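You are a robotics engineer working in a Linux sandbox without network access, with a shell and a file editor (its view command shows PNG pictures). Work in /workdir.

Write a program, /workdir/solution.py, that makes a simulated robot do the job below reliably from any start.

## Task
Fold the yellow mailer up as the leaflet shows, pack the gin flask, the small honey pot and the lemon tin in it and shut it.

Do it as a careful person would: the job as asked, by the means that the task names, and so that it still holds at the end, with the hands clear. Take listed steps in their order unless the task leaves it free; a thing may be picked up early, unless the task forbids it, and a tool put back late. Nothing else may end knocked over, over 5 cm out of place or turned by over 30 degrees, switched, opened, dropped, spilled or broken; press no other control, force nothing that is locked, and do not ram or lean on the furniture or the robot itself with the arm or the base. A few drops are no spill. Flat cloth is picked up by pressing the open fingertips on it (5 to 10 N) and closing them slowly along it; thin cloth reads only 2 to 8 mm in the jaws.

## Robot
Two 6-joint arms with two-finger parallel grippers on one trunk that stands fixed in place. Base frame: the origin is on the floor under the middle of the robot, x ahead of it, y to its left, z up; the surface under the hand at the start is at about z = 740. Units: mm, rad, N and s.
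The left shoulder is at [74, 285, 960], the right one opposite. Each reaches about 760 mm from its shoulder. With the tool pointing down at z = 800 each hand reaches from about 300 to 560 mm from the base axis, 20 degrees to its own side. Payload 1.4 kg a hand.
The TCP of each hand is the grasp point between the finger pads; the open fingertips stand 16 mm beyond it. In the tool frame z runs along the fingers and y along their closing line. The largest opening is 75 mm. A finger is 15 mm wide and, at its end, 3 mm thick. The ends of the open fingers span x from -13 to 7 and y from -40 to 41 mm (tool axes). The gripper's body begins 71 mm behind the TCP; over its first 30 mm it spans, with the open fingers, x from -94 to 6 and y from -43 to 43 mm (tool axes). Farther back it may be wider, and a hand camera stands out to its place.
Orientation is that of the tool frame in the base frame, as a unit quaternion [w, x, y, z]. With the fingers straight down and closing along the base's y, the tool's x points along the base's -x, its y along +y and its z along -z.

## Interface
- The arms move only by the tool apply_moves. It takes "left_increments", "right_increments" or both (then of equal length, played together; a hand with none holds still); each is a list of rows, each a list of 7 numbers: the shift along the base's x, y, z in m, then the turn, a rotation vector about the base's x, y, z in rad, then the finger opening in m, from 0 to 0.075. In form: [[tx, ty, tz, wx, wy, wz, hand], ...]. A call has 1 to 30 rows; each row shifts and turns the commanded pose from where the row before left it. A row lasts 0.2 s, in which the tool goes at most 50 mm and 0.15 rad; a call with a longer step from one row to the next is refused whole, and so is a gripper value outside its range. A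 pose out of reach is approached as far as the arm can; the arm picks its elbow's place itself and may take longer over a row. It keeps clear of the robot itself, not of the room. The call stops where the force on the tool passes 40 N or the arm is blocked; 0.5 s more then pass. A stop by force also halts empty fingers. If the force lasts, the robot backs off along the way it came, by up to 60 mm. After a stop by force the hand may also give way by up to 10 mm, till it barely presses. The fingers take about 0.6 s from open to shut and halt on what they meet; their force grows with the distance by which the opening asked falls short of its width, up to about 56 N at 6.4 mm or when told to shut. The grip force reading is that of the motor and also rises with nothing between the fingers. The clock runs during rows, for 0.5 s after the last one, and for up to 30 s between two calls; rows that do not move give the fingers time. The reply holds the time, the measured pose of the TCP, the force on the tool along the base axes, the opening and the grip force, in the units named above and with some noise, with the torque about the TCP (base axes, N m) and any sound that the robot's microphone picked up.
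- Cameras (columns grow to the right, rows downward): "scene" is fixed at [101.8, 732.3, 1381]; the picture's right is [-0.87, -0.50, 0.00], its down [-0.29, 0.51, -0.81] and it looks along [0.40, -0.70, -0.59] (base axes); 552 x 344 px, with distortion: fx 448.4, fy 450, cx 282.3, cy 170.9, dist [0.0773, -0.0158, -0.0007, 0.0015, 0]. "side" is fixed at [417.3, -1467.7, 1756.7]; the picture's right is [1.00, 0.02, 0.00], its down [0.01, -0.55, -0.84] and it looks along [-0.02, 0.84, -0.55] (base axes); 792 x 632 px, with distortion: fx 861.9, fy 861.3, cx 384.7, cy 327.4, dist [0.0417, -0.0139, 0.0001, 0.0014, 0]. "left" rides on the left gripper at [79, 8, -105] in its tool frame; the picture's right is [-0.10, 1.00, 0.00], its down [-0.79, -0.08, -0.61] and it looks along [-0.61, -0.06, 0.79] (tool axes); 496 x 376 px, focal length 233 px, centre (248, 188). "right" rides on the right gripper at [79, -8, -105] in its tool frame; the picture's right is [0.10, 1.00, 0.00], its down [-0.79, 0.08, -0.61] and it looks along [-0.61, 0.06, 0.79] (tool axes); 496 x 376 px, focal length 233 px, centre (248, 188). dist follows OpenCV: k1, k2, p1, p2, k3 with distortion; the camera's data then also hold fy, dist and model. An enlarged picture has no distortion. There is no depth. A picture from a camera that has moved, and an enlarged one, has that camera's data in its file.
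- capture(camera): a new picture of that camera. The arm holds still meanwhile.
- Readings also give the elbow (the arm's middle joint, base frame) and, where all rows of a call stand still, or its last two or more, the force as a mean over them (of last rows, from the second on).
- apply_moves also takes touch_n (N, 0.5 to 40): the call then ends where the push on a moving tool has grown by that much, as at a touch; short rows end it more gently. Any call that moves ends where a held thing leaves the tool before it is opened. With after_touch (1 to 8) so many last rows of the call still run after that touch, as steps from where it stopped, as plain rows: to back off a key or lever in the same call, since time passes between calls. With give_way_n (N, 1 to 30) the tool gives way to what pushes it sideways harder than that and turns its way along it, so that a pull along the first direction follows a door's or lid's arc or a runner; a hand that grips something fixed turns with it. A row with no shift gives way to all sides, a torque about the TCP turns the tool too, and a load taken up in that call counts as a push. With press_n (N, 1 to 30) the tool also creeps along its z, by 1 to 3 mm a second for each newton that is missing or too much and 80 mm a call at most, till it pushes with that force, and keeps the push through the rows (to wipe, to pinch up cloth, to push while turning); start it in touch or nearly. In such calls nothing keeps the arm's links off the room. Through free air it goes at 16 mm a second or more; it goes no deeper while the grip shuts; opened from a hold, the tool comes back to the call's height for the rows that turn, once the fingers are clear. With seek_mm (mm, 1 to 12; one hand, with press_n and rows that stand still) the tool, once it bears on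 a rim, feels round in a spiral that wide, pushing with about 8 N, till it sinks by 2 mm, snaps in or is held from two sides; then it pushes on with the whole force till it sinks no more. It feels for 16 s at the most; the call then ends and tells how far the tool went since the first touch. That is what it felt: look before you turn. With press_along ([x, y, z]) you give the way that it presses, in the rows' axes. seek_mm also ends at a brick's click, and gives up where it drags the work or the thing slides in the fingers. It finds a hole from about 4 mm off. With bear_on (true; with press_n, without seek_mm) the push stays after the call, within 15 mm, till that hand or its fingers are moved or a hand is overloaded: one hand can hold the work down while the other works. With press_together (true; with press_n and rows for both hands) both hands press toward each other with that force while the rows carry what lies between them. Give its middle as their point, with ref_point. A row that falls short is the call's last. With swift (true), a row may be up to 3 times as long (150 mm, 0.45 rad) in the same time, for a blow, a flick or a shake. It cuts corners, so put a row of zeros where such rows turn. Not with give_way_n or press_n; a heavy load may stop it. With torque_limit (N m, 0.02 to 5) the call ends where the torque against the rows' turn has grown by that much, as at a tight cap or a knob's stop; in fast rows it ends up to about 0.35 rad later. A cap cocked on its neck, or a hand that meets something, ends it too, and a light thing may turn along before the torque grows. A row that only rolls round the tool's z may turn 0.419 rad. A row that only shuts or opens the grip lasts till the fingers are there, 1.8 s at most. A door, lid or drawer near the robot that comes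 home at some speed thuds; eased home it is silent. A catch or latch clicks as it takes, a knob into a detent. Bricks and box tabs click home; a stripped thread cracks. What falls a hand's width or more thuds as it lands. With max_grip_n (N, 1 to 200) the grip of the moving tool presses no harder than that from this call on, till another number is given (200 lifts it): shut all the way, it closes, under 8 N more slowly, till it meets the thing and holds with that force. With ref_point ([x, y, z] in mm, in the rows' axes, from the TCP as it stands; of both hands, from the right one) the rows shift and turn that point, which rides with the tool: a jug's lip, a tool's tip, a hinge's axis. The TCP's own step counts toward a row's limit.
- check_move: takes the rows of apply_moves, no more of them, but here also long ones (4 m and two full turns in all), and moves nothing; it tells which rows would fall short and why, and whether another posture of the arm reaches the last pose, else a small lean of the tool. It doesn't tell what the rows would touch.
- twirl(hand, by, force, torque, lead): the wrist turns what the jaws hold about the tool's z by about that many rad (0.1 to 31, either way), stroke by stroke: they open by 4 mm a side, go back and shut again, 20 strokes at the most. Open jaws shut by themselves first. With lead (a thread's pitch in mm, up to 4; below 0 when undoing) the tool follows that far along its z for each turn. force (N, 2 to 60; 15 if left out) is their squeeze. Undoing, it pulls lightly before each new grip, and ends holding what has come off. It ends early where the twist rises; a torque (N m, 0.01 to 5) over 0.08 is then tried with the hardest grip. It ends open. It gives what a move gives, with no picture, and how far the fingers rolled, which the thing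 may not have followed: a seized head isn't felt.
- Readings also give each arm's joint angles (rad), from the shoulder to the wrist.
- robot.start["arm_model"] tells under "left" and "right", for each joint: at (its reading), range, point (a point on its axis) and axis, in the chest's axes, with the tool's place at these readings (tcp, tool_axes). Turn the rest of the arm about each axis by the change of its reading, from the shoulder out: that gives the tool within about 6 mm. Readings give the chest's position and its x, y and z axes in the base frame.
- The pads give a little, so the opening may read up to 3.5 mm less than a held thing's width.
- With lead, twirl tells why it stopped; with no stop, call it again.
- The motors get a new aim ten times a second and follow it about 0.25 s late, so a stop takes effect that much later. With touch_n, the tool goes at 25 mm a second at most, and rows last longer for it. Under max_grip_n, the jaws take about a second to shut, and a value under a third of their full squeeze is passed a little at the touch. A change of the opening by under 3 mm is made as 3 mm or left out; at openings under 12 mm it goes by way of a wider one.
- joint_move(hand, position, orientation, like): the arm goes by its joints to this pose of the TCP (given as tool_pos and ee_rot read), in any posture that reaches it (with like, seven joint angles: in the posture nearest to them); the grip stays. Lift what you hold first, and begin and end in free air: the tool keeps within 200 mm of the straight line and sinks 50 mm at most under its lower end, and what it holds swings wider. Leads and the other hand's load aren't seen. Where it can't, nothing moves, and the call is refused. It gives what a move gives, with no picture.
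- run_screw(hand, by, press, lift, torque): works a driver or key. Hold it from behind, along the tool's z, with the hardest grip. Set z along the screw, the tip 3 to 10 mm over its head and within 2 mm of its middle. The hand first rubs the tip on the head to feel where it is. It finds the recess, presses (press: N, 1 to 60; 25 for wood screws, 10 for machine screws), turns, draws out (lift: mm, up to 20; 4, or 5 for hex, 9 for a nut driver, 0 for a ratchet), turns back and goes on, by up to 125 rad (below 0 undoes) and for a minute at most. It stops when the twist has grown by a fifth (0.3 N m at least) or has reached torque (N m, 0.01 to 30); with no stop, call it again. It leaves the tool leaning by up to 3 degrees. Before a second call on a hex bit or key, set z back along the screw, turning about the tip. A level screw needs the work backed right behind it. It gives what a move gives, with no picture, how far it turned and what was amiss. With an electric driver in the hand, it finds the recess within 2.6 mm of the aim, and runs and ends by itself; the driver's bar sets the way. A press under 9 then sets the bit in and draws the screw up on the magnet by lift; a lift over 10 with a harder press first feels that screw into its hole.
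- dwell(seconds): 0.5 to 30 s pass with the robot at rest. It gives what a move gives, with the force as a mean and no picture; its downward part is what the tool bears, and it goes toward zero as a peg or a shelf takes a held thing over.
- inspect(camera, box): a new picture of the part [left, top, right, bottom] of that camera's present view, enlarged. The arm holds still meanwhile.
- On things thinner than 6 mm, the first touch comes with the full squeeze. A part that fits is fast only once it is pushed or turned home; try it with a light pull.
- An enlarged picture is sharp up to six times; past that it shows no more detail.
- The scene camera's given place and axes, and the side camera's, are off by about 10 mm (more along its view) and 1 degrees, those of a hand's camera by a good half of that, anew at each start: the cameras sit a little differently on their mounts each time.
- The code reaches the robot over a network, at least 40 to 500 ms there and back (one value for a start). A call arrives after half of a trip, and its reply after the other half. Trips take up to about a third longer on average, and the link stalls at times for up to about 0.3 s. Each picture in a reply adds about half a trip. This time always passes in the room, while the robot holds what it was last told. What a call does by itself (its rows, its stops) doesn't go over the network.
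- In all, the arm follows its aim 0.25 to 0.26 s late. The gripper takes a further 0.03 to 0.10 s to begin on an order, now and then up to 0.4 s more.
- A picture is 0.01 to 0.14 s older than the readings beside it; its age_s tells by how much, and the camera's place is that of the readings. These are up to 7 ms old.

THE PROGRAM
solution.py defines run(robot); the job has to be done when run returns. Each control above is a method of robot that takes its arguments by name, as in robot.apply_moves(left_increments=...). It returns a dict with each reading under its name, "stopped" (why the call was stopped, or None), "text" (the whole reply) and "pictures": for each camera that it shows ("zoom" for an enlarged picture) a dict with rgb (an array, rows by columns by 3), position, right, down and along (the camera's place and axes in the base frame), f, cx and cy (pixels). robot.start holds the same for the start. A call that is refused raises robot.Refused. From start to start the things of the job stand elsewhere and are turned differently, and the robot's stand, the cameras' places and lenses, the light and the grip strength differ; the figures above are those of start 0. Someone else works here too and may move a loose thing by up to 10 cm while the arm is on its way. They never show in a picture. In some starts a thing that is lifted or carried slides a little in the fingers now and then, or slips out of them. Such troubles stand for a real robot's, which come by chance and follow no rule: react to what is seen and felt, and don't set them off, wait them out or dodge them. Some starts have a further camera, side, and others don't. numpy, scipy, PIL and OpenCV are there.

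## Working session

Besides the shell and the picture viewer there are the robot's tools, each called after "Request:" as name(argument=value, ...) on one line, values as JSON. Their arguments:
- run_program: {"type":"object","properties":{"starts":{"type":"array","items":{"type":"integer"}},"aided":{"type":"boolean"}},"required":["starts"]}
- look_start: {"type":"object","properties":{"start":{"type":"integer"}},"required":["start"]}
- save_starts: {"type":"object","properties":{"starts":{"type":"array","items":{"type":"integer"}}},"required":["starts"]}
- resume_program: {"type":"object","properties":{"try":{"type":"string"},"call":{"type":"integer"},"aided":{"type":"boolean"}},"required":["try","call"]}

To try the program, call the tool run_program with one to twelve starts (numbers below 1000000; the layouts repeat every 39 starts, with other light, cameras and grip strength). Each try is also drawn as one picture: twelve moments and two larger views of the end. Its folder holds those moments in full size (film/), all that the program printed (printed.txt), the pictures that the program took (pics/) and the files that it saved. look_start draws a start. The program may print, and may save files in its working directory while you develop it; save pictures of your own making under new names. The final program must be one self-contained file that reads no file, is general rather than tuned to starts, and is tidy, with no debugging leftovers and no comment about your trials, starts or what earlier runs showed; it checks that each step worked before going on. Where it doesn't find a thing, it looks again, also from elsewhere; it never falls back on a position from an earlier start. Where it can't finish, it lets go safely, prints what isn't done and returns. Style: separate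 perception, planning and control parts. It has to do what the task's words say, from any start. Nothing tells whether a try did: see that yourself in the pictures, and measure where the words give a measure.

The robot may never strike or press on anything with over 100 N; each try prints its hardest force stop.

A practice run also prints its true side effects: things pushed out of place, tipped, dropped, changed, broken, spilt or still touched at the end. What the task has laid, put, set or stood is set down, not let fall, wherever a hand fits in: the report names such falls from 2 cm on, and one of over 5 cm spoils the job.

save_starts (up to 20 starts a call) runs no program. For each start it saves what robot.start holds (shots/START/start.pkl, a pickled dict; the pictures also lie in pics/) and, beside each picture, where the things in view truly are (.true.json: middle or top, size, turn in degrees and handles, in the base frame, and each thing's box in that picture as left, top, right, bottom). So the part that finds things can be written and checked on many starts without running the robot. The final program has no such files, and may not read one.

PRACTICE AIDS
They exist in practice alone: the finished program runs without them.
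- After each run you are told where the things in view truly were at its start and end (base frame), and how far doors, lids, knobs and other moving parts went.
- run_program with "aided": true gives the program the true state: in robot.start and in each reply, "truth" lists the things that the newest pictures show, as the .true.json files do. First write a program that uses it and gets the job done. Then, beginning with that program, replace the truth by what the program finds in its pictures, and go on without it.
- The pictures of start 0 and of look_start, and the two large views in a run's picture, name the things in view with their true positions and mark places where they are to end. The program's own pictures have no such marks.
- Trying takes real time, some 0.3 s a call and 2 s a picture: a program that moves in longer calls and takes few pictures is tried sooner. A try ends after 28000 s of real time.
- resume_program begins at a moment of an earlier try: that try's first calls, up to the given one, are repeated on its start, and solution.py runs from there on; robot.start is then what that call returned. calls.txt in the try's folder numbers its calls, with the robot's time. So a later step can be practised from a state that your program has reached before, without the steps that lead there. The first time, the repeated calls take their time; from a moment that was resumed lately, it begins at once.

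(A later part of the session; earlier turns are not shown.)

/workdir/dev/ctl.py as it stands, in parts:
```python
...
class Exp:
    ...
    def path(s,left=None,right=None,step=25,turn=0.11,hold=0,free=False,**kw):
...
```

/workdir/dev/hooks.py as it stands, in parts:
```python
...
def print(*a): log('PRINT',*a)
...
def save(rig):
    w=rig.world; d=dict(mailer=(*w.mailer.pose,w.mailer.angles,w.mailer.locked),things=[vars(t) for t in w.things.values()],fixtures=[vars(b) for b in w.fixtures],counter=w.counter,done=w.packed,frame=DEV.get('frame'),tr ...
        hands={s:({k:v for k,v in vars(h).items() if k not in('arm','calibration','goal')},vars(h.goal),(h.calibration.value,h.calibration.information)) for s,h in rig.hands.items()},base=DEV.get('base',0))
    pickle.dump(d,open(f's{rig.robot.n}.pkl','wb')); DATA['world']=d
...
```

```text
truly, at the start (base frame, mm): yellow mailer middle [453.0, -29.0, 741.0], turned -73.0 degrees; gin flask middle [423.0, 276.0, 751.0], turned -70.0 degrees; yellow mailer inside top [457.0, -28.0, 743.0], turned -73.0 degrees; small honey pot middle [348.0, -233.0, 756.0], turned 45.0 degrees; lemon tin middle [485.0, -360.0, 749.0], turned 51.0 degrees; yellow mailer left front ear middle [343.0, 56.0, 741.0], turned to -0.0 degrees (shut 90.0, open 0.0); yellow mailer left wall top middle [409.0, 119.0, 741.0], turned to 0.0 degrees (shut 90.0, open 0.0); yellow mailer left inner wall middle [400.0, 149.0, 741.0], turned to 0.0 degrees (shut 90.0, open 0.0); yellow mailer left outer wall middle [418.0, 88.0, 741.0], turned to -0.0 degrees (shut 90.0, open 0.0); yellow mailer front wall middle [374.0, -53.0, 741.0], turned to 0.0 degrees (shut 90.0, open 0.0); yellow mailer left back ear middle [499.0, 103.0, 741.0], turned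 to 0.0 degrees (shut 90.0, open 0.0); yellow mailer right front ear middle [408.0, -162.0, 741.0], turned to -0.0 degrees (shut 90.0, open 0.0); yellow mailer back wall middle [533.0, -5.0, 741.0], turned to -0.0 degrees (shut 90.0, open 0.0); yellow mailer right outer wall middle [489.0, -147.0, 741.0], turned to -0.0 degrees (shut 90.0, open 0.0); yellow mailer right wall top middle [498.0, -178.0, 741.0], turned to 0.0 degrees (shut 90.0, open 0.0); yellow mailer left lid wing middle [582.0, 117.0, 741.0], turned to 0.0 degrees (shut 90.0, open 0.0)
truly, at the end (base frame, mm): yellow mailer middle [413.0, -10.0, 741.0], turned -91.0 degrees; gin flask middle [437.0, 5.0, 754.0], turned -180.0 degrees; yellow mailer inside top [417.0, -10.0, 743.0], turned -91.0 degrees; small honey pot middle [388.0, 26.0, 759.0], turned 26.0 degrees; lemon tin middle [401.0, -56.0, 752.0], turned 32.0 degrees; yellow mailer left wall top middle [415.0, 80.0, 800.0], turned to 82.2 degrees (shut 90.0, open 0.0); yellow mailer right wall top middle [411.0, -100.0, 800.0], turned to 81.4 degrees (shut 90.0, open 0.0); yellow mailer left front ear middle [384.0, 81.0, 769.0], turned to 89.5 degrees (shut 90.0, open 0.0); yellow mailer right front ear middle [380.0, -99.0, 769.0], turned to 89.5 degrees (shut 90.0, open 0.0); yellow mailer left lid wing middle [415.0, 71.0, 776.0], turned to 92.6 degrees (shut 90.0, open 0.0); yellow mailer left outer wall middle [415.0, 84.0, 771.0], turned to 89.6 degrees (shut 90.0, open 0.0); yellow mailer right lid wing middle [412.0, -91.0, 776.0], turned to 91.8 degrees (shut 90.0, open 0.0); yellow mailer left inner wall middle [415.0, 77.0, 772.0], turned to 97.0 degrees (shut 90.0, open 0.0); yellow mailer right outer wall middle [411.0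, -103.0, 771.0], turned to 89.6 degrees (shut 90.0, open 0.0); yellow mailer right inner wall middle [411.0, -96.0, 772.0], turned to 97.8 degrees (shut 90.0, open 0.0); yellow mailer left back ear middle [445.0, 80.0, 769.0], turned to 89.5 degrees (shut 90.0, open 0.0)
truly, parts that move: yellow mailer left front ear turns from 90 (shut) to 0 (open) degrees: -0 at the start, -0 to 172 on the way, 89.5 at the end; yellow mailer left wall top turns from 90 (shut) to 0 (open) degrees: 0 at the start, 0 to 99 on the way, 82.2 at the end; yellow mailer left inner wall turns from 90 (shut) to 0 (open) degrees: 0 at the start, 0 to 109.5 on the way, 97 at the end; yellow mailer left outer wall turns from 90 (shut) to 0 (open) degrees: -0 at the start, -0.1 to 90.5 on the way, 89.6 at the end; yellow mailer front wall turns from 90 (shut) to 0 (open) degrees: 0 at the start, 0 to 92.5 on the way, 89.3 at the end; yellow mailer left back ear turns from 90 (shut) to 0 (open) degrees: 0 at the start, 0 to 172 on the way, 89.5 at the end; yellow mailer right front ear turns from 90 (shut) to 0 (open) degrees: -0 at the start, -0 to 172 on the way, 89.5 at the end; yellow mailer back wall turns from 90 (shut) to 0 (open) degrees: -0 at the start, -0 to 91.3 on the way, 91.2 at the end
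The mailer is folded, packed and shut.

start 248: the program ran to its end; ended at 1558 s after 673 calls; force stops 0; side effects: none; picture: runs/168_start248/film.png
truly, at the start (base frame, mm): yellow mailer middle [306.0, -25.0, 741.0], turned -75.0 degrees; gin flask middle [389.0, 431.0, 751.0], turned -43.0 degrees; yellow mailer inside top [310.0, -24.0, 743.0], turned -75.0 degrees; small honey pot middle [284.0, -232.0, 756.0], turned -120.0 degrees; lemon tin middle [599.0, -106.0, 749.0], turned 99.0 degrees; yellow mailer left back ear middle [356.0, 105.0, 741.0], turned to 0.0 degrees (shut 90.0, open 0.0); yellow mailer right outer wall middle [337.0, -144.0, 741.0], turned to -0.0 degrees (shut 90.0, open 0.0); yellow mailer left outer wall middle [275.0, 93.0, 741.0], turned to -0.0 degrees (shut 90.0, open 0.0); yellow mailer left wall top middle [267.0, 124.0, 741.0], turned to 0.0 degrees (shut 90.0, open 0.0); yellow mailer right wall top middle [345.0, -175.0, 741.0], turned to 0.0 degrees (shut 90.0, open 0.0); yellow mailer left inner wall middle [259.0, 155.0, 741.0], turned to 0.0 degrees (shut 90.0, open 0.0); yellow mailer right front ear middle [256.0, -156.0, 741.0], turned to -0.0 degrees (shut 90.0, open 0.0); yellow mailer right back ear middle [414.0, -115.0, 741.0], turned to 0.0 degrees (shut 90.0, open 0.0); yellow mailer right inner wall middle [353.0, -206.0, 741.0], turned to 0.0 degrees (shut 90.0, open 0.0); yellow mailer front wall middle [226.0, -46.0, 741.0], turned to 0.0 degrees (shut 90.0, open 0.0); yellow mailer left lid wing middle [439.0, 116.0, 741.0], turned to 0.0 degrees (shut 90.0, open 0.0)
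truly, at the end (base frame, mm): yellow mailer middle [419.0, 5.0, 741.0], turned -91.0 degrees; gin flask middle [442.0, 16.0, 754.0], turned 179.0 degrees; yellow mailer inside top [423.0, 5.0, 743.0], turned -91.0 degrees; small honey pot middle [395.0, 43.0, 759.0], turned 160.0 degrees; lemon tin middle [405.0, -44.0, 752.0], turned 82.0 degrees; yellow mailer right wall top middle [418.0, -85.0, 800.0], turned to 81.4 degrees (shut 90.0, open 0.0); yellow mailer left wall top middle [421.0, 95.0, 800.0], turned to 82.1 degrees (shut 90.0, open 0.0); yellow mailer right front ear middle [387.0, -85.0, 769.0], turned to 89.5 degrees (shut 90.0, open 0.0); yellow mailer left front ear middle [390.0, 95.0, 769.0], turned to 89.5 degrees (shut 90.0, open 0.0); yellow mailer right lid wing middle [419.0, -77.0, 776.0], turned to 91.9 degrees (shut 90.0, open 0.0); yellow mailer right outer wall middle [418.0, -89.0, 771.0], turned to 89.6 degrees (shut 90.0, open 0.0); yellow mailer right inner wall middle [418.0, -82.0, 772.0], turned to 97.8 degrees (shut 90.0, open 0.0); yellow mailer left lid wing middle [421.0, 86.0, 776.0], turned to 92.9 degrees (shut 90.0, open 0.0); yellow mailer left outer wall middle [421.0, 98.0, 771.0], turned to 89.6 degrees (shut 90.0, open 0.0); yellow mailer left inner wall middle [421.0, 91.0, 772.0], turned to 97.1 degrees (shut 90.0, open 0.0); yellow mailer right back ear middle [447.0, -86.0, 769.0], turned to 89.5 degrees (shut 90.0, open 0.0)
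truly, parts that move: yellow mailer left back ear turns from 90 (shut) to 0 (open) degrees: 0 at the start, 0 to 172 on the way, 89.5 at the end; yellow mailer right outer wall turns from 90 (shut) to 0 (open) degrees: -0 at the start, -0 to 90.5 on the way, 89.6 at the end; yellow mailer left outer wall turns from 90 (shut) to 0 (open) degrees: -0 at the start, -0.2 to 90.5 on the way, 89.6 at the end; yellow mailer left wall top turns from 90 (shut) to 0 (open) degrees: 0 at the start, 0 to 98.7 on the way, 82.1 at the end; yellow mailer right wall top turns from 90 (shut) to 0 (open) degrees: 0 at the start, 0 to 99.5 on the way, 81.4 at the end; yellow mailer left inner wall turns from 90 (shut) to 0 (open) degrees: 0 at the start, 0 to 106.6 on the way, 97.1 at the end; yellow mailer right front ear turns from 90 (shut) to 0 (open) degrees: -0 at the start, -0 to 172 on the way, 89.5 at the end; yellow mailer right back ear turns from 90 (shut) to 0 (open) degrees: 0 at the start, 0 to 172 on the way, 89.5 at the end
Setback while trying to crease the first ear: the fingers missed the pot.
Setback while trying to crease the first ear: the pot is not where it was.
The mailer is folded, packed and shut.

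start 249: the program ran to its end; ended at 1580 s after 633 calls; force stops 1, the hardest at 40 N; side effects: none; picture: runs/168_start249/film.png
truly, at the start (base frame, mm): yellow mailer middle [337.0, 66.0, 741.0], turned -115.0 degrees; gin flask middle [336.0, 398.0, 751.0], turned 106.0 degrees; yellow mailer inside top [341.0, 64.0, 743.0], turned -115.0 degrees; small honey pot middle [316.0, -317.0, 756.0], turned 111.0 degrees; lemon tin middle [388.0, -194.0, 749.0], turned 87.0 degrees; yellow mailer front wall middle [262.0, 101.0, 741.0], turned to 0.0 degrees (shut 90.0, open 0.0); yellow mailer left front ear middle [312.0, 203.0, 741.0], turned to -0.0 degrees (shut 90.0, open 0.0); yellow mailer left outer wall middle [390.0, 176.0, 741.0], turned to -0.0 degrees (shut 90.0, open 0.0); yellow mailer left wall top middle [403.0, 205.0, 741.0], turned to 0.0 degrees (shut 90.0, open 0.0); yellow mailer back wall middle [412.0, 30.0, 741.0], turned to -0.0 degrees (shut 90.0, open 0.0); yellow mailer right inner wall middle [257.0, -103.0, 741.0], turned to 0.0 degrees (shut 90.0, open 0.0); yellow mailer right wall top middle [271.0, -74.0, 741.0], turned to 0.0 degrees (shut 90.0, open 0.0); yellow mailer right back ear middle [362.0, -72.0, 741.0], turned to 0.0 degrees (shut 90.0, open 0.0); yellow mailer right outer wall middle [284.0, -45.0, 741.0], turned to -0.0 degrees (shut 90.0, open 0.0); yellow mailer left back ear middle [459.0, 133.0, 741.0], turned to 0.0 degrees (shut 90.0, open 0.0); yellow mailer right front ear middle [215.0, -2.0, 741.0], turned to -0.0 degrees (shut 90.0, open 0.0)
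truly, at the end (base frame, mm): yellow mailer middle [410.0, 12.0, 741.0], turned -89.0 degrees; gin flask middle [434.0, 0.0, 754.0], turned 0.0 degrees; yellow mailer inside top [414.0, 13.0, 743.0], turned -89.0 degrees; small honey pot middle [386.0, -24.0, 759.0], turned 68.0 degrees; lemon tin middle [399.0, 59.0, 752.0], turned 72.0 degrees; yellow mailer left wall top middle [409.0, 103.0, 800.0], turned to 80.8 degrees (shut 90.0, open 0.0); yellow mailer right wall top middle [411.0, -78.0, 800.0], turned to 81.2 degrees (shut 90.0, open 0.0); yellow mailer left front ear middle [379.0, 102.0, 769.0], turned to 89.5 degrees (shut 90.0, open 0.0); yellow mailer right front ear middle [381.0, -78.0, 769.0], turned to 89.5 degrees (shut 90.0, open 0.0); yellow mailer left lid wing middle [410.0, 93.0, 776.0], turned to 93.0 degrees (shut 90.0, open 0.0); yellow mailer right lid wing middle [412.0, -69.0, 776.0], turned to 91.1 degrees (shut 90.0, open 0.0); yellow mailer left outer wall middle [409.0, 106.0, 771.0], turned to 89.6 degrees (shut 90.0, open 0.0); yellow mailer right outer wall middle [411.0, -81.0, 771.0], turned to 89.6 degrees (shut 90.0, open 0.0); yellow mailer left inner wall middle [409.0, 99.0, 772.0], turned to 98.4 degrees (shut 90.0, open 0.0); yellow mailer right inner wall middle [411.0, -74.0, 772.0], turned to 98.0 degrees (shut 90.0, open 0.0); yellow mailer left back ear middle [439.0, 103.0, 769.0], turned to 89.5 degrees (shut 90.0, open 0.0)
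truly, parts that move: yellow mailer front wall turns from 90 (shut) to 0 (open) degrees: 0 at the start, 0 to 92.5 on the way, 89.3 at the end; yellow mailer left front ear turns from 90 (shut) to 0 (open) degrees: -0 at the start, -0 to 172 on the way, 89.5 at the end; yellow mailer left outer wall turns from 90 (shut) to 0 (open) degrees: -0 at the start, -0.1 to 90.5 on the way, 89.6 at the end; yellow mailer left wall top turns from 90 (shut) to 0 (open) degrees: 0 at the start, 0 to 99.6 on the way, 80.8 at the end; yellow mailer back wall turns from 90 (shut) to 0 (open) degrees: -0 at the start, -0 to 91.3 on the way, 91.1 at the end; yellow mailer right inner wall turns from 90 (shut) to 0 (open) degrees: 0 at the start, 0 to 106.2 on the way, 98 at the end; yellow mailer right wall top turns from 90 (shut) to 0 (open) degrees: 0 at the start, 0 to 99 on the way, 81.2 at the end; yellow mailer right back ear turns from 90 (shut) to 0 (open) degrees: 0 at the start, 0 to 172 on the way, 89.5 at the end
The mailer is folded, packed and shut.

start 250: the program ran to its end; ended at 1471 s after 656 calls; force stops 0; side effects: none; picture: runs/168_start250/film.png
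truly, at the start (base frame, mm): yellow mailer middle [415.0, -78.0, 741.0], turned -64.0 degrees; gin flask middle [402.0, 212.0, 751.0], turned 113.0 degrees; yellow mailer inside top [418.0, -76.0, 743.0], turned -64.0 degrees; small honey pot middle [392.0, -304.0, 756.0], turned 156.0 degrees; lemon tin middle [302.0, -422.0, 749.0], turned -156.0 degrees; yellow mailer left front ear middle [292.0, -12.0, 741.0], turned to -0.0 degrees (shut 90.0, open 0.0); yellow mailer left wall top middle [347.0, 61.0, 741.0], turned to 0.0 degrees (shut 90.0, open 0.0); yellow mailer left inner wall middle [333.0, 89.0, 741.0], turned to 0.0 degrees (shut 90.0, open 0.0); yellow mailer left outer wall middle [361.0, 32.0, 741.0], turned to -0.0 degrees (shut 90.0, open 0.0); yellow mailer front wall middle [340.0, -115.0, 741.0], turned to 0.0 degrees (shut 90.0, open 0.0); yellow mailer right front ear middle [391.0, -216.0, 741.0], turned to -0.0 degrees (shut 90.0, open 0.0); yellow mailer left back ear middle [438.0, 60.0, 741.0], turned to 0.0 degrees (shut 90.0, open 0.0); yellow mailer back wall middle [489.0, -42.0, 741.0], turned to -0.0 degrees (shut 90.0, open 0.0); yellow mailer right outer wall middle [469.0, -188.0, 741.0], turned to -0.0 degrees (shut 90.0, open 0.0); yellow mailer right wall top middle [483.0, -217.0, 741.0], turned to 0.0 degrees (shut 90.0, open 0.0); yellow mailer right inner wall middle [497.0, -246.0, 741.0], turned to 0.0 degrees (shut 90.0, open 0.0)
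truly, at the end (base frame, mm): yellow mailer middle [411.0, -1.0, 741.0], turned -93.0 degrees; gin flask middle [434.0, -22.0, 754.0], turned -4.0 degrees; yellow mailer inside top [415.0, -1.0, 743.0], turned -93.0 degrees; lemon tin middle [407.0, 49.0, 752.0], turned -173.0 degrees; yellow mailer right wall top middle [406.0, -91.0, 800.0], turned to 82.1 degrees (shut 90.0, open 0.0); yellow mailer left wall top middle [416.0, 89.0, 800.0], turned to 81.2 degrees (shut 90.0, open 0.0); yellow mailer left front ear middle [385.0, 91.0, 769.0], turned to 89.5 degrees (shut 90.0, open 0.0); yellow mailer right lid wing middle [407.0, -82.0, 776.0], turned to 91.4 degrees (shut 90.0, open 0.0); yellow mailer right outer wall middle [405.0, -94.0, 771.0], turned to 89.6 degrees (shut 90.0, open 0.0); yellow mailer right inner wall middle [406.0, -87.0, 772.0], turned to 97.1 degrees (shut 90.0, open 0.0); yellow mailer left lid wing middle [416.0, 80.0, 776.0], turned to 91.6 degrees (shut 90.0, open 0.0); yellow mailer left outer wall middle [416.0, 92.0, 771.0], turned to 89.6 degrees (shut 90.0, open 0.0); yellow mailer left inner wall middle [415.0, 85.0, 772.0], turned to 98.0 degrees (shut 90.0, open 0.0); yellow mailer right back ear middle [435.0, -93.0, 769.0], turned to 89.5 degrees (shut 90.0, open 0.0); yellow mailer left back ear middle [445.0, 87.0, 769.0], turned to 89.5 degrees (shut 90.0, open 0.0); yellow mailer lid middle [411.0, -1.0, 797.0], turned to 91.3 degrees (shut 90.0, open 0.0)
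truly, parts that move: yellow mailer left front ear turns from 90 (shut) to 0 (open) degrees: -0 at the start, -0 to 172 on the way, 89.5 at the end; yellow mailer left wall top turns from 90 (shut) to 0 (open) degrees: 0 at the start, 0 to 99 on the way, 81.2 at the end; yellow mailer left inner wall turns from 90 (shut) to 0 (open) degrees: 0 at the start, 0 to 107.9 on the way, 98 at the end; yellow mailer left outer wall turns from 90 (shut) to 0 (open) degrees: -0 at the start, -0 to 90.5 on the way, 89.6 at the end; yellow mailer front wall turns from 90 (shut) to 0 (open) degrees: 0 at the start, -0.1 to 92.5 on the way, 89.2 at the end; yellow mailer right front ear turns from 90 (shut) to 0 (open) degrees: -0 at the start, -0 to 172 on the way, 89.5 at the end; yellow mailer left back ear turns from 90 (shut) to 0 (open) degrees: 0 at the start, 0 to 172 on the way, 89.5 at the end; yellow mailer back wall turns from 90 (shut) to 0 (open) degrees: -0 at the start, -0.1 to 91.3 on the way, 91.2 at the end
The mailer is folded, packed and shut.

start 251: the program ran to its end; ended at 1689 s after 716 calls; force stops 0; side effects: none; picture: runs/168_start251/film.png
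truly, at the start (base frame, mm): yellow mailer middle [281.0, 12.0, 741.0], turned -87.0 degrees; gin flask middle [315.0, 422.0, 751.0], turned 54.0 degrees; yellow mailer inside top [285.0, 12.0, 743.0], turned -87.0 degrees; small honey pot middle [459.0, -295.0, 756.0], turned 79.0 degrees; lemon tin middle [512.0, -172.0, 749.0], turned 28.0 degrees; absinthe glass middle [315.0, -725.0, 786.0], turned -90.0 degrees; yellow mailer left outer wall middle [276.0, 134.0, 741.0], turned to -0.0 degrees (shut 90.0, open 0.0); yellow mailer left back ear middle [357.0, 129.0, 741.0], turned to 0.0 degrees (shut 90.0, open 0.0); yellow mailer left wall top middle [274.0, 167.0, 741.0], turned to 0.0 degrees (shut 90.0, open 0.0); yellow mailer left inner wall middle [273.0, 198.0, 741.0], turned to 0.0 degrees (shut 90.0, open 0.0); yellow mailer left front ear middle [194.0, 122.0, 741.0], turned to -0.0 degrees (shut 90.0, open 0.0); yellow mailer back wall middle [364.0, 16.0, 741.0], turned to -0.0 degrees (shut 90.0, open 0.0); yellow mailer left lid wing middle [441.0, 122.0, 741.0], turned to 0.0 degrees (shut 90.0, open 0.0); yellow mailer front wall middle [198.0, 8.0, 741.0], turned to -0.0 degrees (shut 90.0, open 0.0); yellow mailer lid middle [445.0, 19.0, 741.0], turned to -0.0 degrees (shut 90.0, open 0.0); slotted spoon middle [446.0, -744.0, 759.0], turned -90.0 degrees
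truly, at the end (base frame, mm): yellow mailer middle [398.0, 18.0, 741.0], turned -89.0 degrees; gin flask middle [422.0, 4.0, 754.0], turned -1.0 degrees; yellow mailer inside top [402.0, 18.0, 743.0], turned -89.0 degrees; small honey pot middle [373.0, -20.0, 759.0], turned 62.0 degrees; lemon tin middle [387.0, 69.0, 752.0], turned 9.0 degrees; yellow mailer right wall top middle [399.0, -72.0, 800.0], turned to 81.3 degrees (shut 90.0, open 0.0); yellow mailer left wall top middle [397.0, 108.0, 800.0], turned to 81.6 degrees (shut 90.0, open 0.0); yellow mailer left front ear middle [366.0, 108.0, 769.0], turned to 89.5 degrees (shut 90.0, open 0.0); yellow mailer right front ear middle [368.0, -72.0, 769.0], turned to 89.5 degrees (shut 90.0, open 0.0); yellow mailer right lid wing middle [399.0, -63.0, 776.0], turned to 91.7 degrees (shut 90.0, open 0.0); yellow mailer left lid wing middle [398.0, 99.0, 776.0], turned to 92.4 degrees (shut 90.0, open 0.0); yellow mailer right outer wall middle [399.0, -75.0, 771.0], turned to 89.6 degrees (shut 90.0, open 0.0); yellow mailer left outer wall middle [397.0, 112.0, 771.0], turned to 89.6 degrees (shut 90.0, open 0.0); yellow mailer right inner wall middle [399.0, -68.0, 772.0], turned to 97.9 degrees (shut 90.0, open 0.0); yellow mailer left inner wall middle [397.0, 105.0, 772.0], turned to 97.6 degrees (shut 90.0, open 0.0); yellow mailer right back ear middle [428.0, -72.0, 769.0], turned to 89.5 degrees (shut 90.0, open 0.0)
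truly, parts that move: yellow mailer left outer wall turns from 90 (shut) to 0 (open) degrees: -0 at the start, -0 to 90.5 on the way, 89.6 at the end; yellow mailer left back ear turns from 90 (shut) to 0 (open) degrees: 0 at the start, 0 to 172 on the way, 89.5 at the end; yellow mailer left wall top turns from 90 (shut) to 0 (open) degrees: 0 at the start, 0 to 98.6 on the way, 81.6 at the end; yellow mailer left inner wall turns from 90 (shut) to 0 (open) degrees: 0 at the start, 0 to 111.9 on the way, 97.6 at the end; yellow mailer left front ear turns from 90 (shut) to 0 (open) degrees: -0 at the start, -0 to 172 on the way, 89.5 at the end; yellow mailer back wall turns from 90 (shut) to 0 (open) degrees: -0 at the start, -0.4 to 91.3 on the way, 91.3 at the end; yellow mailer left lid wing turns from 90 (shut) to 0 (open) degrees: 0 at the start, -1.3 to 172 on the way, 92.4 at the end; yellow mailer front wall turns from 90 (shut) to 0 (open) degrees: -0 at the start, -0 to 92.5 on the way, 89.2 at the end
Setback while trying to pack the tin: the fingers missed the tin.
Setback while trying to pack the tin: the hand has no room.
The mailer is folded, packed and shut.

start 252: the program ran to its end; ended at 1556 s after 696 calls; force stops 1, the hardest at 40 N; side effects: none; picture: runs/168_start252/film.png
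truly, at the start (base frame, mm): yellow mailer middle [441.0, -104.0, 741.0], turned -85.0 degrees; gin flask middle [408.0, 312.0, 751.0], turned 60.0 degrees; yellow mailer inside top [445.0, -103.0, 743.0], turned -85.0 degrees; small honey pot middle [512.0, -345.0, 756.0], turned 71.0 degrees; lemon tin middle [346.0, -357.0, 749.0], turned 134.0 degrees; yellow mailer left front ear middle [349.0, 2.0, 741.0], turned to -0.0 degrees (shut 90.0, open 0.0); yellow mailer right front ear middle [371.0, -224.0, 741.0], turned to -0.0 degrees (shut 90.0, open 0.0); yellow mailer right inner wall middle [459.0, -289.0, 741.0], turned to 0.0 degrees (shut 90.0, open 0.0); yellow mailer right wall top middle [456.0, -258.0, 741.0], turned to 0.0 degrees (shut 90.0, open 0.0); yellow mailer right outer wall middle [453.0, -226.0, 741.0], turned to -0.0 degrees (shut 90.0, open 0.0); yellow mailer left wall top middle [426.0, 51.0, 741.0], turned to 0.0 degrees (shut 90.0, open 0.0); yellow mailer left outer wall middle [429.0, 18.0, 741.0], turned to -0.0 degrees (shut 90.0, open 0.0); yellow mailer front wall middle [359.0, -111.0, 741.0], turned to 0.0 degrees (shut 90.0, open 0.0); yellow mailer left inner wall middle [423.0, 82.0, 741.0], turned to 0.0 degrees (shut 90.0, open 0.0); yellow mailer right back ear middle [533.0, -209.0, 741.0], turned to 0.0 degrees (shut 90.0, open 0.0); yellow mailer left back ear middle [512.0, 17.0, 741.0], turned to 0.0 degrees (shut 90.0, open 0.0)
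truly, at the end (base frame, mm): yellow mailer middle [415.0, -10.0, 741.0], turned -96.0 degrees; gin flask middle [436.0, -23.0, 754.0], turned -7.0 degrees; yellow mailer inside top [419.0, -11.0, 743.0], turned -96.0 degrees; small honey pot middle [385.0, -48.0, 759.0], turned 51.0 degrees; lemon tin middle [409.0, 41.0, 752.0], turned 113.0 degrees; yellow mailer right wall top middle [405.0, -100.0, 800.0], turned to 83.6 degrees (shut 90.0, open 0.0); yellow mailer left wall top middle [425.0, 80.0, 800.0], turned to 82.7 degrees (shut 90.0, open 0.0); yellow mailer right front ear middle [375.0, -96.0, 769.0], turned to 89.5 degrees (shut 90.0, open 0.0); yellow mailer left front ear middle [395.0, 83.0, 769.0], turned to 89.5 degrees (shut 90.0, open 0.0); yellow mailer right lid wing middle [407.0, -92.0, 776.0], turned to 90.3 degrees (shut 90.0, open 0.0); yellow mailer right outer wall middle [405.0, -103.0, 771.0], turned to 89.6 degrees (shut 90.0, open 0.0); yellow mailer right inner wall middle [405.0, -96.0, 772.0], turned to 95.7 degrees (shut 90.0, open 0.0); yellow mailer left lid wing middle [425.0, 70.0, 776.0], turned to 92.3 degrees (shut 90.0, open 0.0); yellow mailer left outer wall middle [426.0, 83.0, 771.0], turned to 89.6 degrees (shut 90.0, open 0.0); yellow mailer left inner wall middle [425.0, 76.0, 772.0], turned to 96.6 degrees (shut 90.0, open 0.0); yellow mailer right back ear middle [435.0, -103.0, 769.0], turned to 89.5 degrees (shut 90.0, open 0.0)
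truly, parts that move: yellow mailer left front ear turns from 90 (shut) to 0 (open) degrees: -0 at the start, -0 to 172 on the way, 89.5 at the end; yellow mailer right front ear turns from 90 (shut) to 0 (open) degrees: -0 at the start, -0 to 172 on the way, 89.5 at the end; yellow mailer right inner wall turns from 90 (shut) to 0 (open) degrees: 0 at the start, 0 to 99.6 on the way, 95.7 at the end; yellow mailer right wall top turns from 90 (shut) to 0 (open) degrees: 0 at the start, 0 to 98.5 on the way, 83.6 at the end; yellow mailer right outer wall turns from 90 (shut) to 0 (open) degrees: -0 at the start, -0 to 90.5 on the way, 89.6 at the end; yellow mailer left wall top turns from 90 (shut) to 0 (open) degrees: 0 at the start, 0 to 99.5 on the way, 82.7 at the end; yellow mailer left outer wall turns from 90 (shut) to 0 (open) degrees: -0 at the start, -0 to 90.5 on the way, 89.6 at the end; yellow mailer front wall turns from 90 (shut) to 0 (open) degrees: 0 at the start, -0.7 to 92.5 on the way, 89.2 at the end
Setback while trying to pack the tin: the tin does not get down to the floor of the mailer.
The mailer is folded, packed and shut.

start 308: the program ran to its end; ended at 1576 s after 697 calls; force stops 0; side effects: none; picture: runs/168_start308/film.png
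truly, at the start (base frame, mm): yellow mailer middle [234.0, -167.0, 742.0], turned -88.0 degrees; gin flask middle [378.0, 203.0, 751.0], turned -49.0 degrees; yellow mailer inside top [238.0, -167.0, 743.0], turned -88.0 degrees; small honey pot middle [451.0, -296.0, 757.0], turned 111.0 degrees; lemon tin middle [462.0, -382.0, 749.0], turned -125.0 degrees; yellow mailer left wall top middle [229.0, -12.0, 742.0], turned to -0.0 degrees (shut 90.0, open 0.0); yellow mailer right inner wall middle [241.0, -353.0, 742.0], turned to -0.0 degrees (shut 90.0, open 0.0); yellow mailer left back ear middle [312.0, -50.0, 742.0], turned to 0.0 degrees (shut 90.0, open 0.0); yellow mailer left inner wall middle [228.0, 20.0, 742.0], turned to -0.0 degrees (shut 90.0, open 0.0); yellow mailer left outer wall middle [230.0, -44.0, 742.0], turned to -0.0 degrees (shut 90.0, open 0.0); yellow mailer right wall top middle [240.0, -321.0, 742.0], turned to -0.0 degrees (shut 90.0, open 0.0); yellow mailer right outer wall middle [239.0, -289.0, 742.0], turned to -0.0 degrees (shut 90.0, open 0.0); yellow mailer right back ear middle [320.0, -277.0, 742.0], turned to -0.0 degrees (shut 90.0, open 0.0); yellow mailer left lid wing middle [396.0, -58.0, 742.0], turned to 0.0 degrees (shut 90.0, open 0.0); yellow mailer left front ear middle [149.0, -56.0, 741.0], turned to 0.0 degrees (shut 90.0, open 0.0); yellow mailer back wall middle [318.0, -164.0, 742.0], turned to 0.0 degrees (shut 90.0, open 0.0)
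truly, at the end (base frame, mm): yellow mailer middle [416.0, -24.0, 741.0], turned -92.0 degrees; gin flask middle [441.0, -14.0, 754.0], turned 178.0 degrees; small honey pot middle [392.0, 12.0, 759.0], turned 98.0 degrees; lemon tin middle [402.0, -71.0, 752.0], turned -142.0 degrees; yellow mailer left wall top middle [418.0, 66.0, 800.0], turned to 81.8 degrees (shut 90.0, open 0.0); yellow mailer right wall top middle [413.0, -115.0, 800.0], turned to 81.1 degrees (shut 90.0, open 0.0); yellow mailer left lid wing middle [419.0, 57.0, 776.0], turned to 92.6 degrees (shut 90.0, open 0.0); yellow mailer left outer wall middle [418.0, 69.0, 771.0], turned to 89.6 degrees (shut 90.0, open 0.0); yellow mailer left inner wall middle [418.0, 62.0, 772.0], turned to 97.4 degrees (shut 90.0, open 0.0); yellow mailer right lid wing middle [414.0, -105.0, 776.0], turned to 92.8 degrees (shut 90.0, open 0.0); yellow mailer right outer wall middle [413.0, -118.0, 771.0], turned to 89.6 degrees (shut 90.0, open 0.0); yellow mailer right inner wall middle [413.0, -111.0, 772.0], turned to 98.1 degrees (shut 90.0, open 0.0); yellow mailer left back ear middle [448.0, 65.0, 769.0], turned to 89.5 degrees (shut 90.0, open 0.0); yellow mailer right back ear middle [443.0, -115.0, 769.0], turned to 89.5 degrees (shut 90.0, open 0.0); yellow mailer lid middle [416.0, -24.0, 797.0], turned to 91.3 degrees (shut 90.0, open 0.0); yellow mailer front wall middle [361.0, -23.0, 770.0], turned to 89.2 degrees (shut 90.0, open 0.0)
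truly, parts that move: yellow mailer left wall top turns from 90 (shut) to 0 (open) degrees: -0 at the start, -0 to 96.1 on the way, 81.8 at the end; yellow mailer right inner wall turns from 90 (shut) to 0 (open) degrees: -0 at the start, -0 to 106.3 on the way, 98.1 at the end; yellow mailer left back ear turns from 90 (shut) to 0 (open) degrees: 0 at the start, 0 to 172 on the way, 89.5 at the end; yellow mailer left inner wall turns from 90 (shut) to 0 (open) degrees: -0 at the start, -0.5 to 112.1 on the way, 97.4 at the end; yellow mailer left outer wall turns from 90 (shut) to 0 (open) degrees: -0 at the start, -0 to 90.5 on the way, 89.6 at the end; yellow mailer right wall top turns from 90 (shut) to 0 (open) degrees: -0 at the start, -0 to 98.2 on the way, 81.1 at the end; yellow mailer right outer wall turns from 90 (shut) to 0 (open) degrees: -0 at the start, -0 to 90.5 on the way, 89.6 at the end; yellow mailer right back ear turns from 90 (shut) to 0 (open) degrees: -0 at the start, -0 to 172 on the way, 89.5 at the end
The mailer is folded, packed and shut.
```

```bash
cd /workdir && ls runs/168_start242/film | head -20 && python3 -c "
from PIL import Image
print(Image.open('runs/168_start242/film.png').size)
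import glob
for f in sorted(glob.glob('runs/168_start242/film/*'))[-3:]: print(f, Image.open(f).size)
"; cp solution.py fallback_168.py
```

```text
00_0s.png
01_49s.png
02_114s.png
03_177s.png
04_246s.png
05_394s.png
06_550s.png
07_855s.png
08_1003s.png
09_1184s.png
10_1466s.png
11_1667s.png
(1280, 1000)
runs/168_start242/film/09_1184s.png (640, 400)
runs/168_start242/film/10_1466s.png (640, 400)
runs/168_start242/film/11_1667s.png (640, 400)
```

View /workdir/runs/168_start242/film.png

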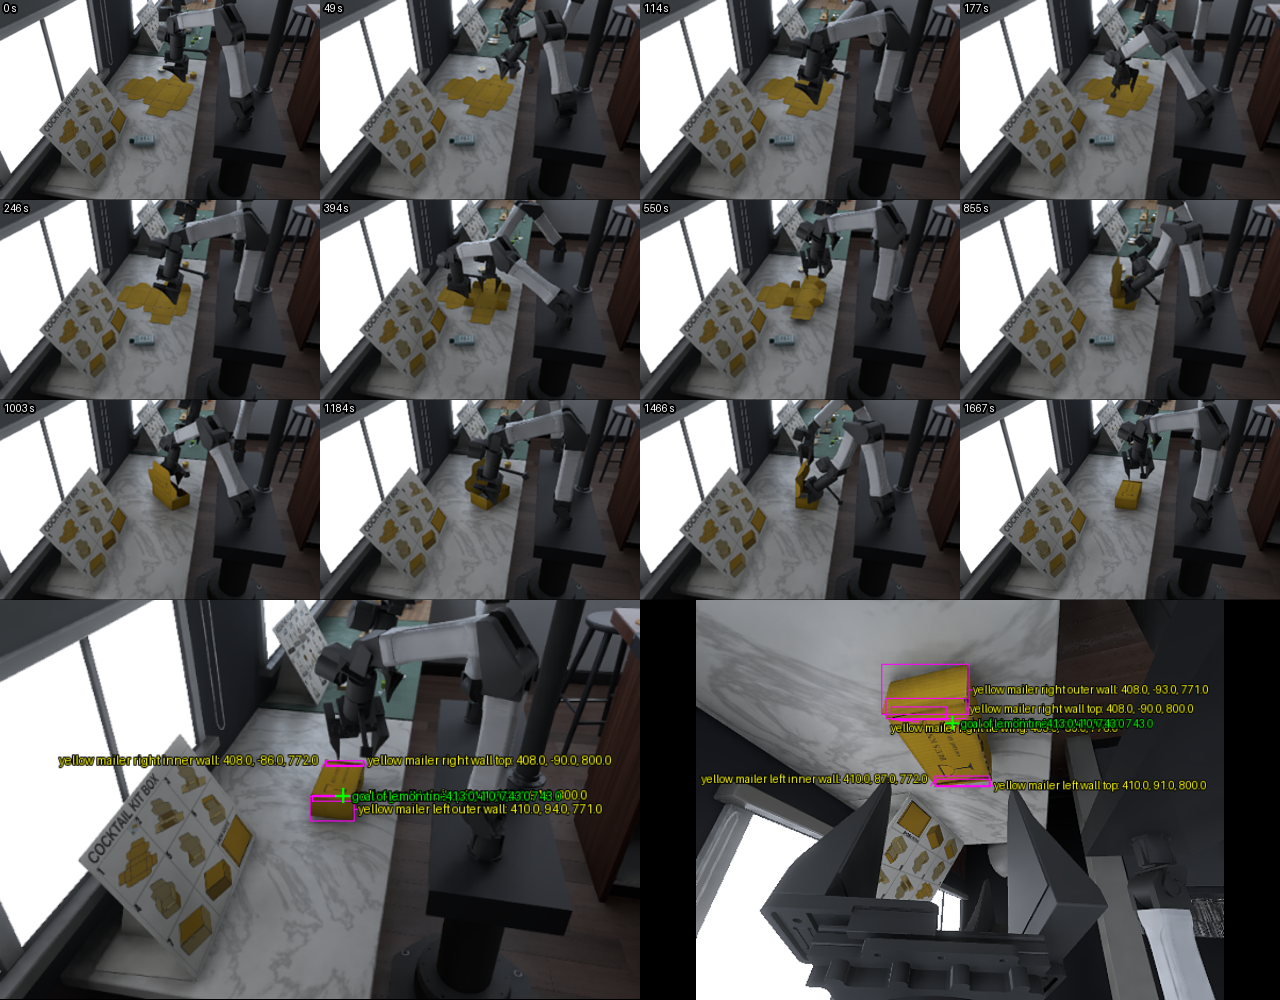

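```bash
cd /workdir && ls runs/168_start242/pics | tail -50 | tr '\n' ' '; cat > /tmp/mont.py <<'E'
import sys,glob,os
from PIL import Image,ImageDraw
run=sys.argv[1]; ds=sorted(glob.glob(f'/workdir/runs/{run}_start*'))
W,H=320,243
out=Image.new('RGB',(W*6,H*((len(ds)+2)//3)))
for i,d in enumerate(ds):
    p=sorted(glob.glob(d+'/pics/*.png'))
    import numpy as np
    back=int(sys.argv[2]) if len(sys.argv)>2 else 6
    for k,f in enumerate((p[-back],p[-1])):
        im=Image.open(f).convert('RGB').resize((W,H)); a=np.asarray(im).astype(float); a=(255*(a/255)**0.7).astype('uint8'); im=Image.fromarray(a)
        ImageDraw.Draw(im).text((3,3),d.split('start')[-1]+' '+os.path.basename(f),fill=(255,0,0))
        out.paste(im,((i%3*2+k)*W,i//3*H))
out.save(f'/workdir/v/mont{run}.png')
E
python3 /tmp/mont.py 168 6
```

```text
631_left.json 631_left.png 636_left.json 636_left.png 642_right.json 642_right.png 643_left.json 643_left.png 645_right.json 645_right.png 651_left.json 651_left.png 663_right.json 663_right.png 664_left.json 664_left.png 666_left.json 666_left.png 672_right.json 672_right.png 685_right.json 685_right.png 686_left.json 686_left.png 689_left.json 689_left.png 696_right.json 696_right.png 708_right.json 708_right.png 709_left.json 709_left.png 712_right.json 712_right.png 721_left.json 721_left.png 734_right.json 734_right.png 735_left.json 735_left.png 738_right.json 738_right.png 746_left.json 746_left.png 755_right.json 755_right.png 789_right.json 789_right.png 790_left.json 790_left.png 
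```

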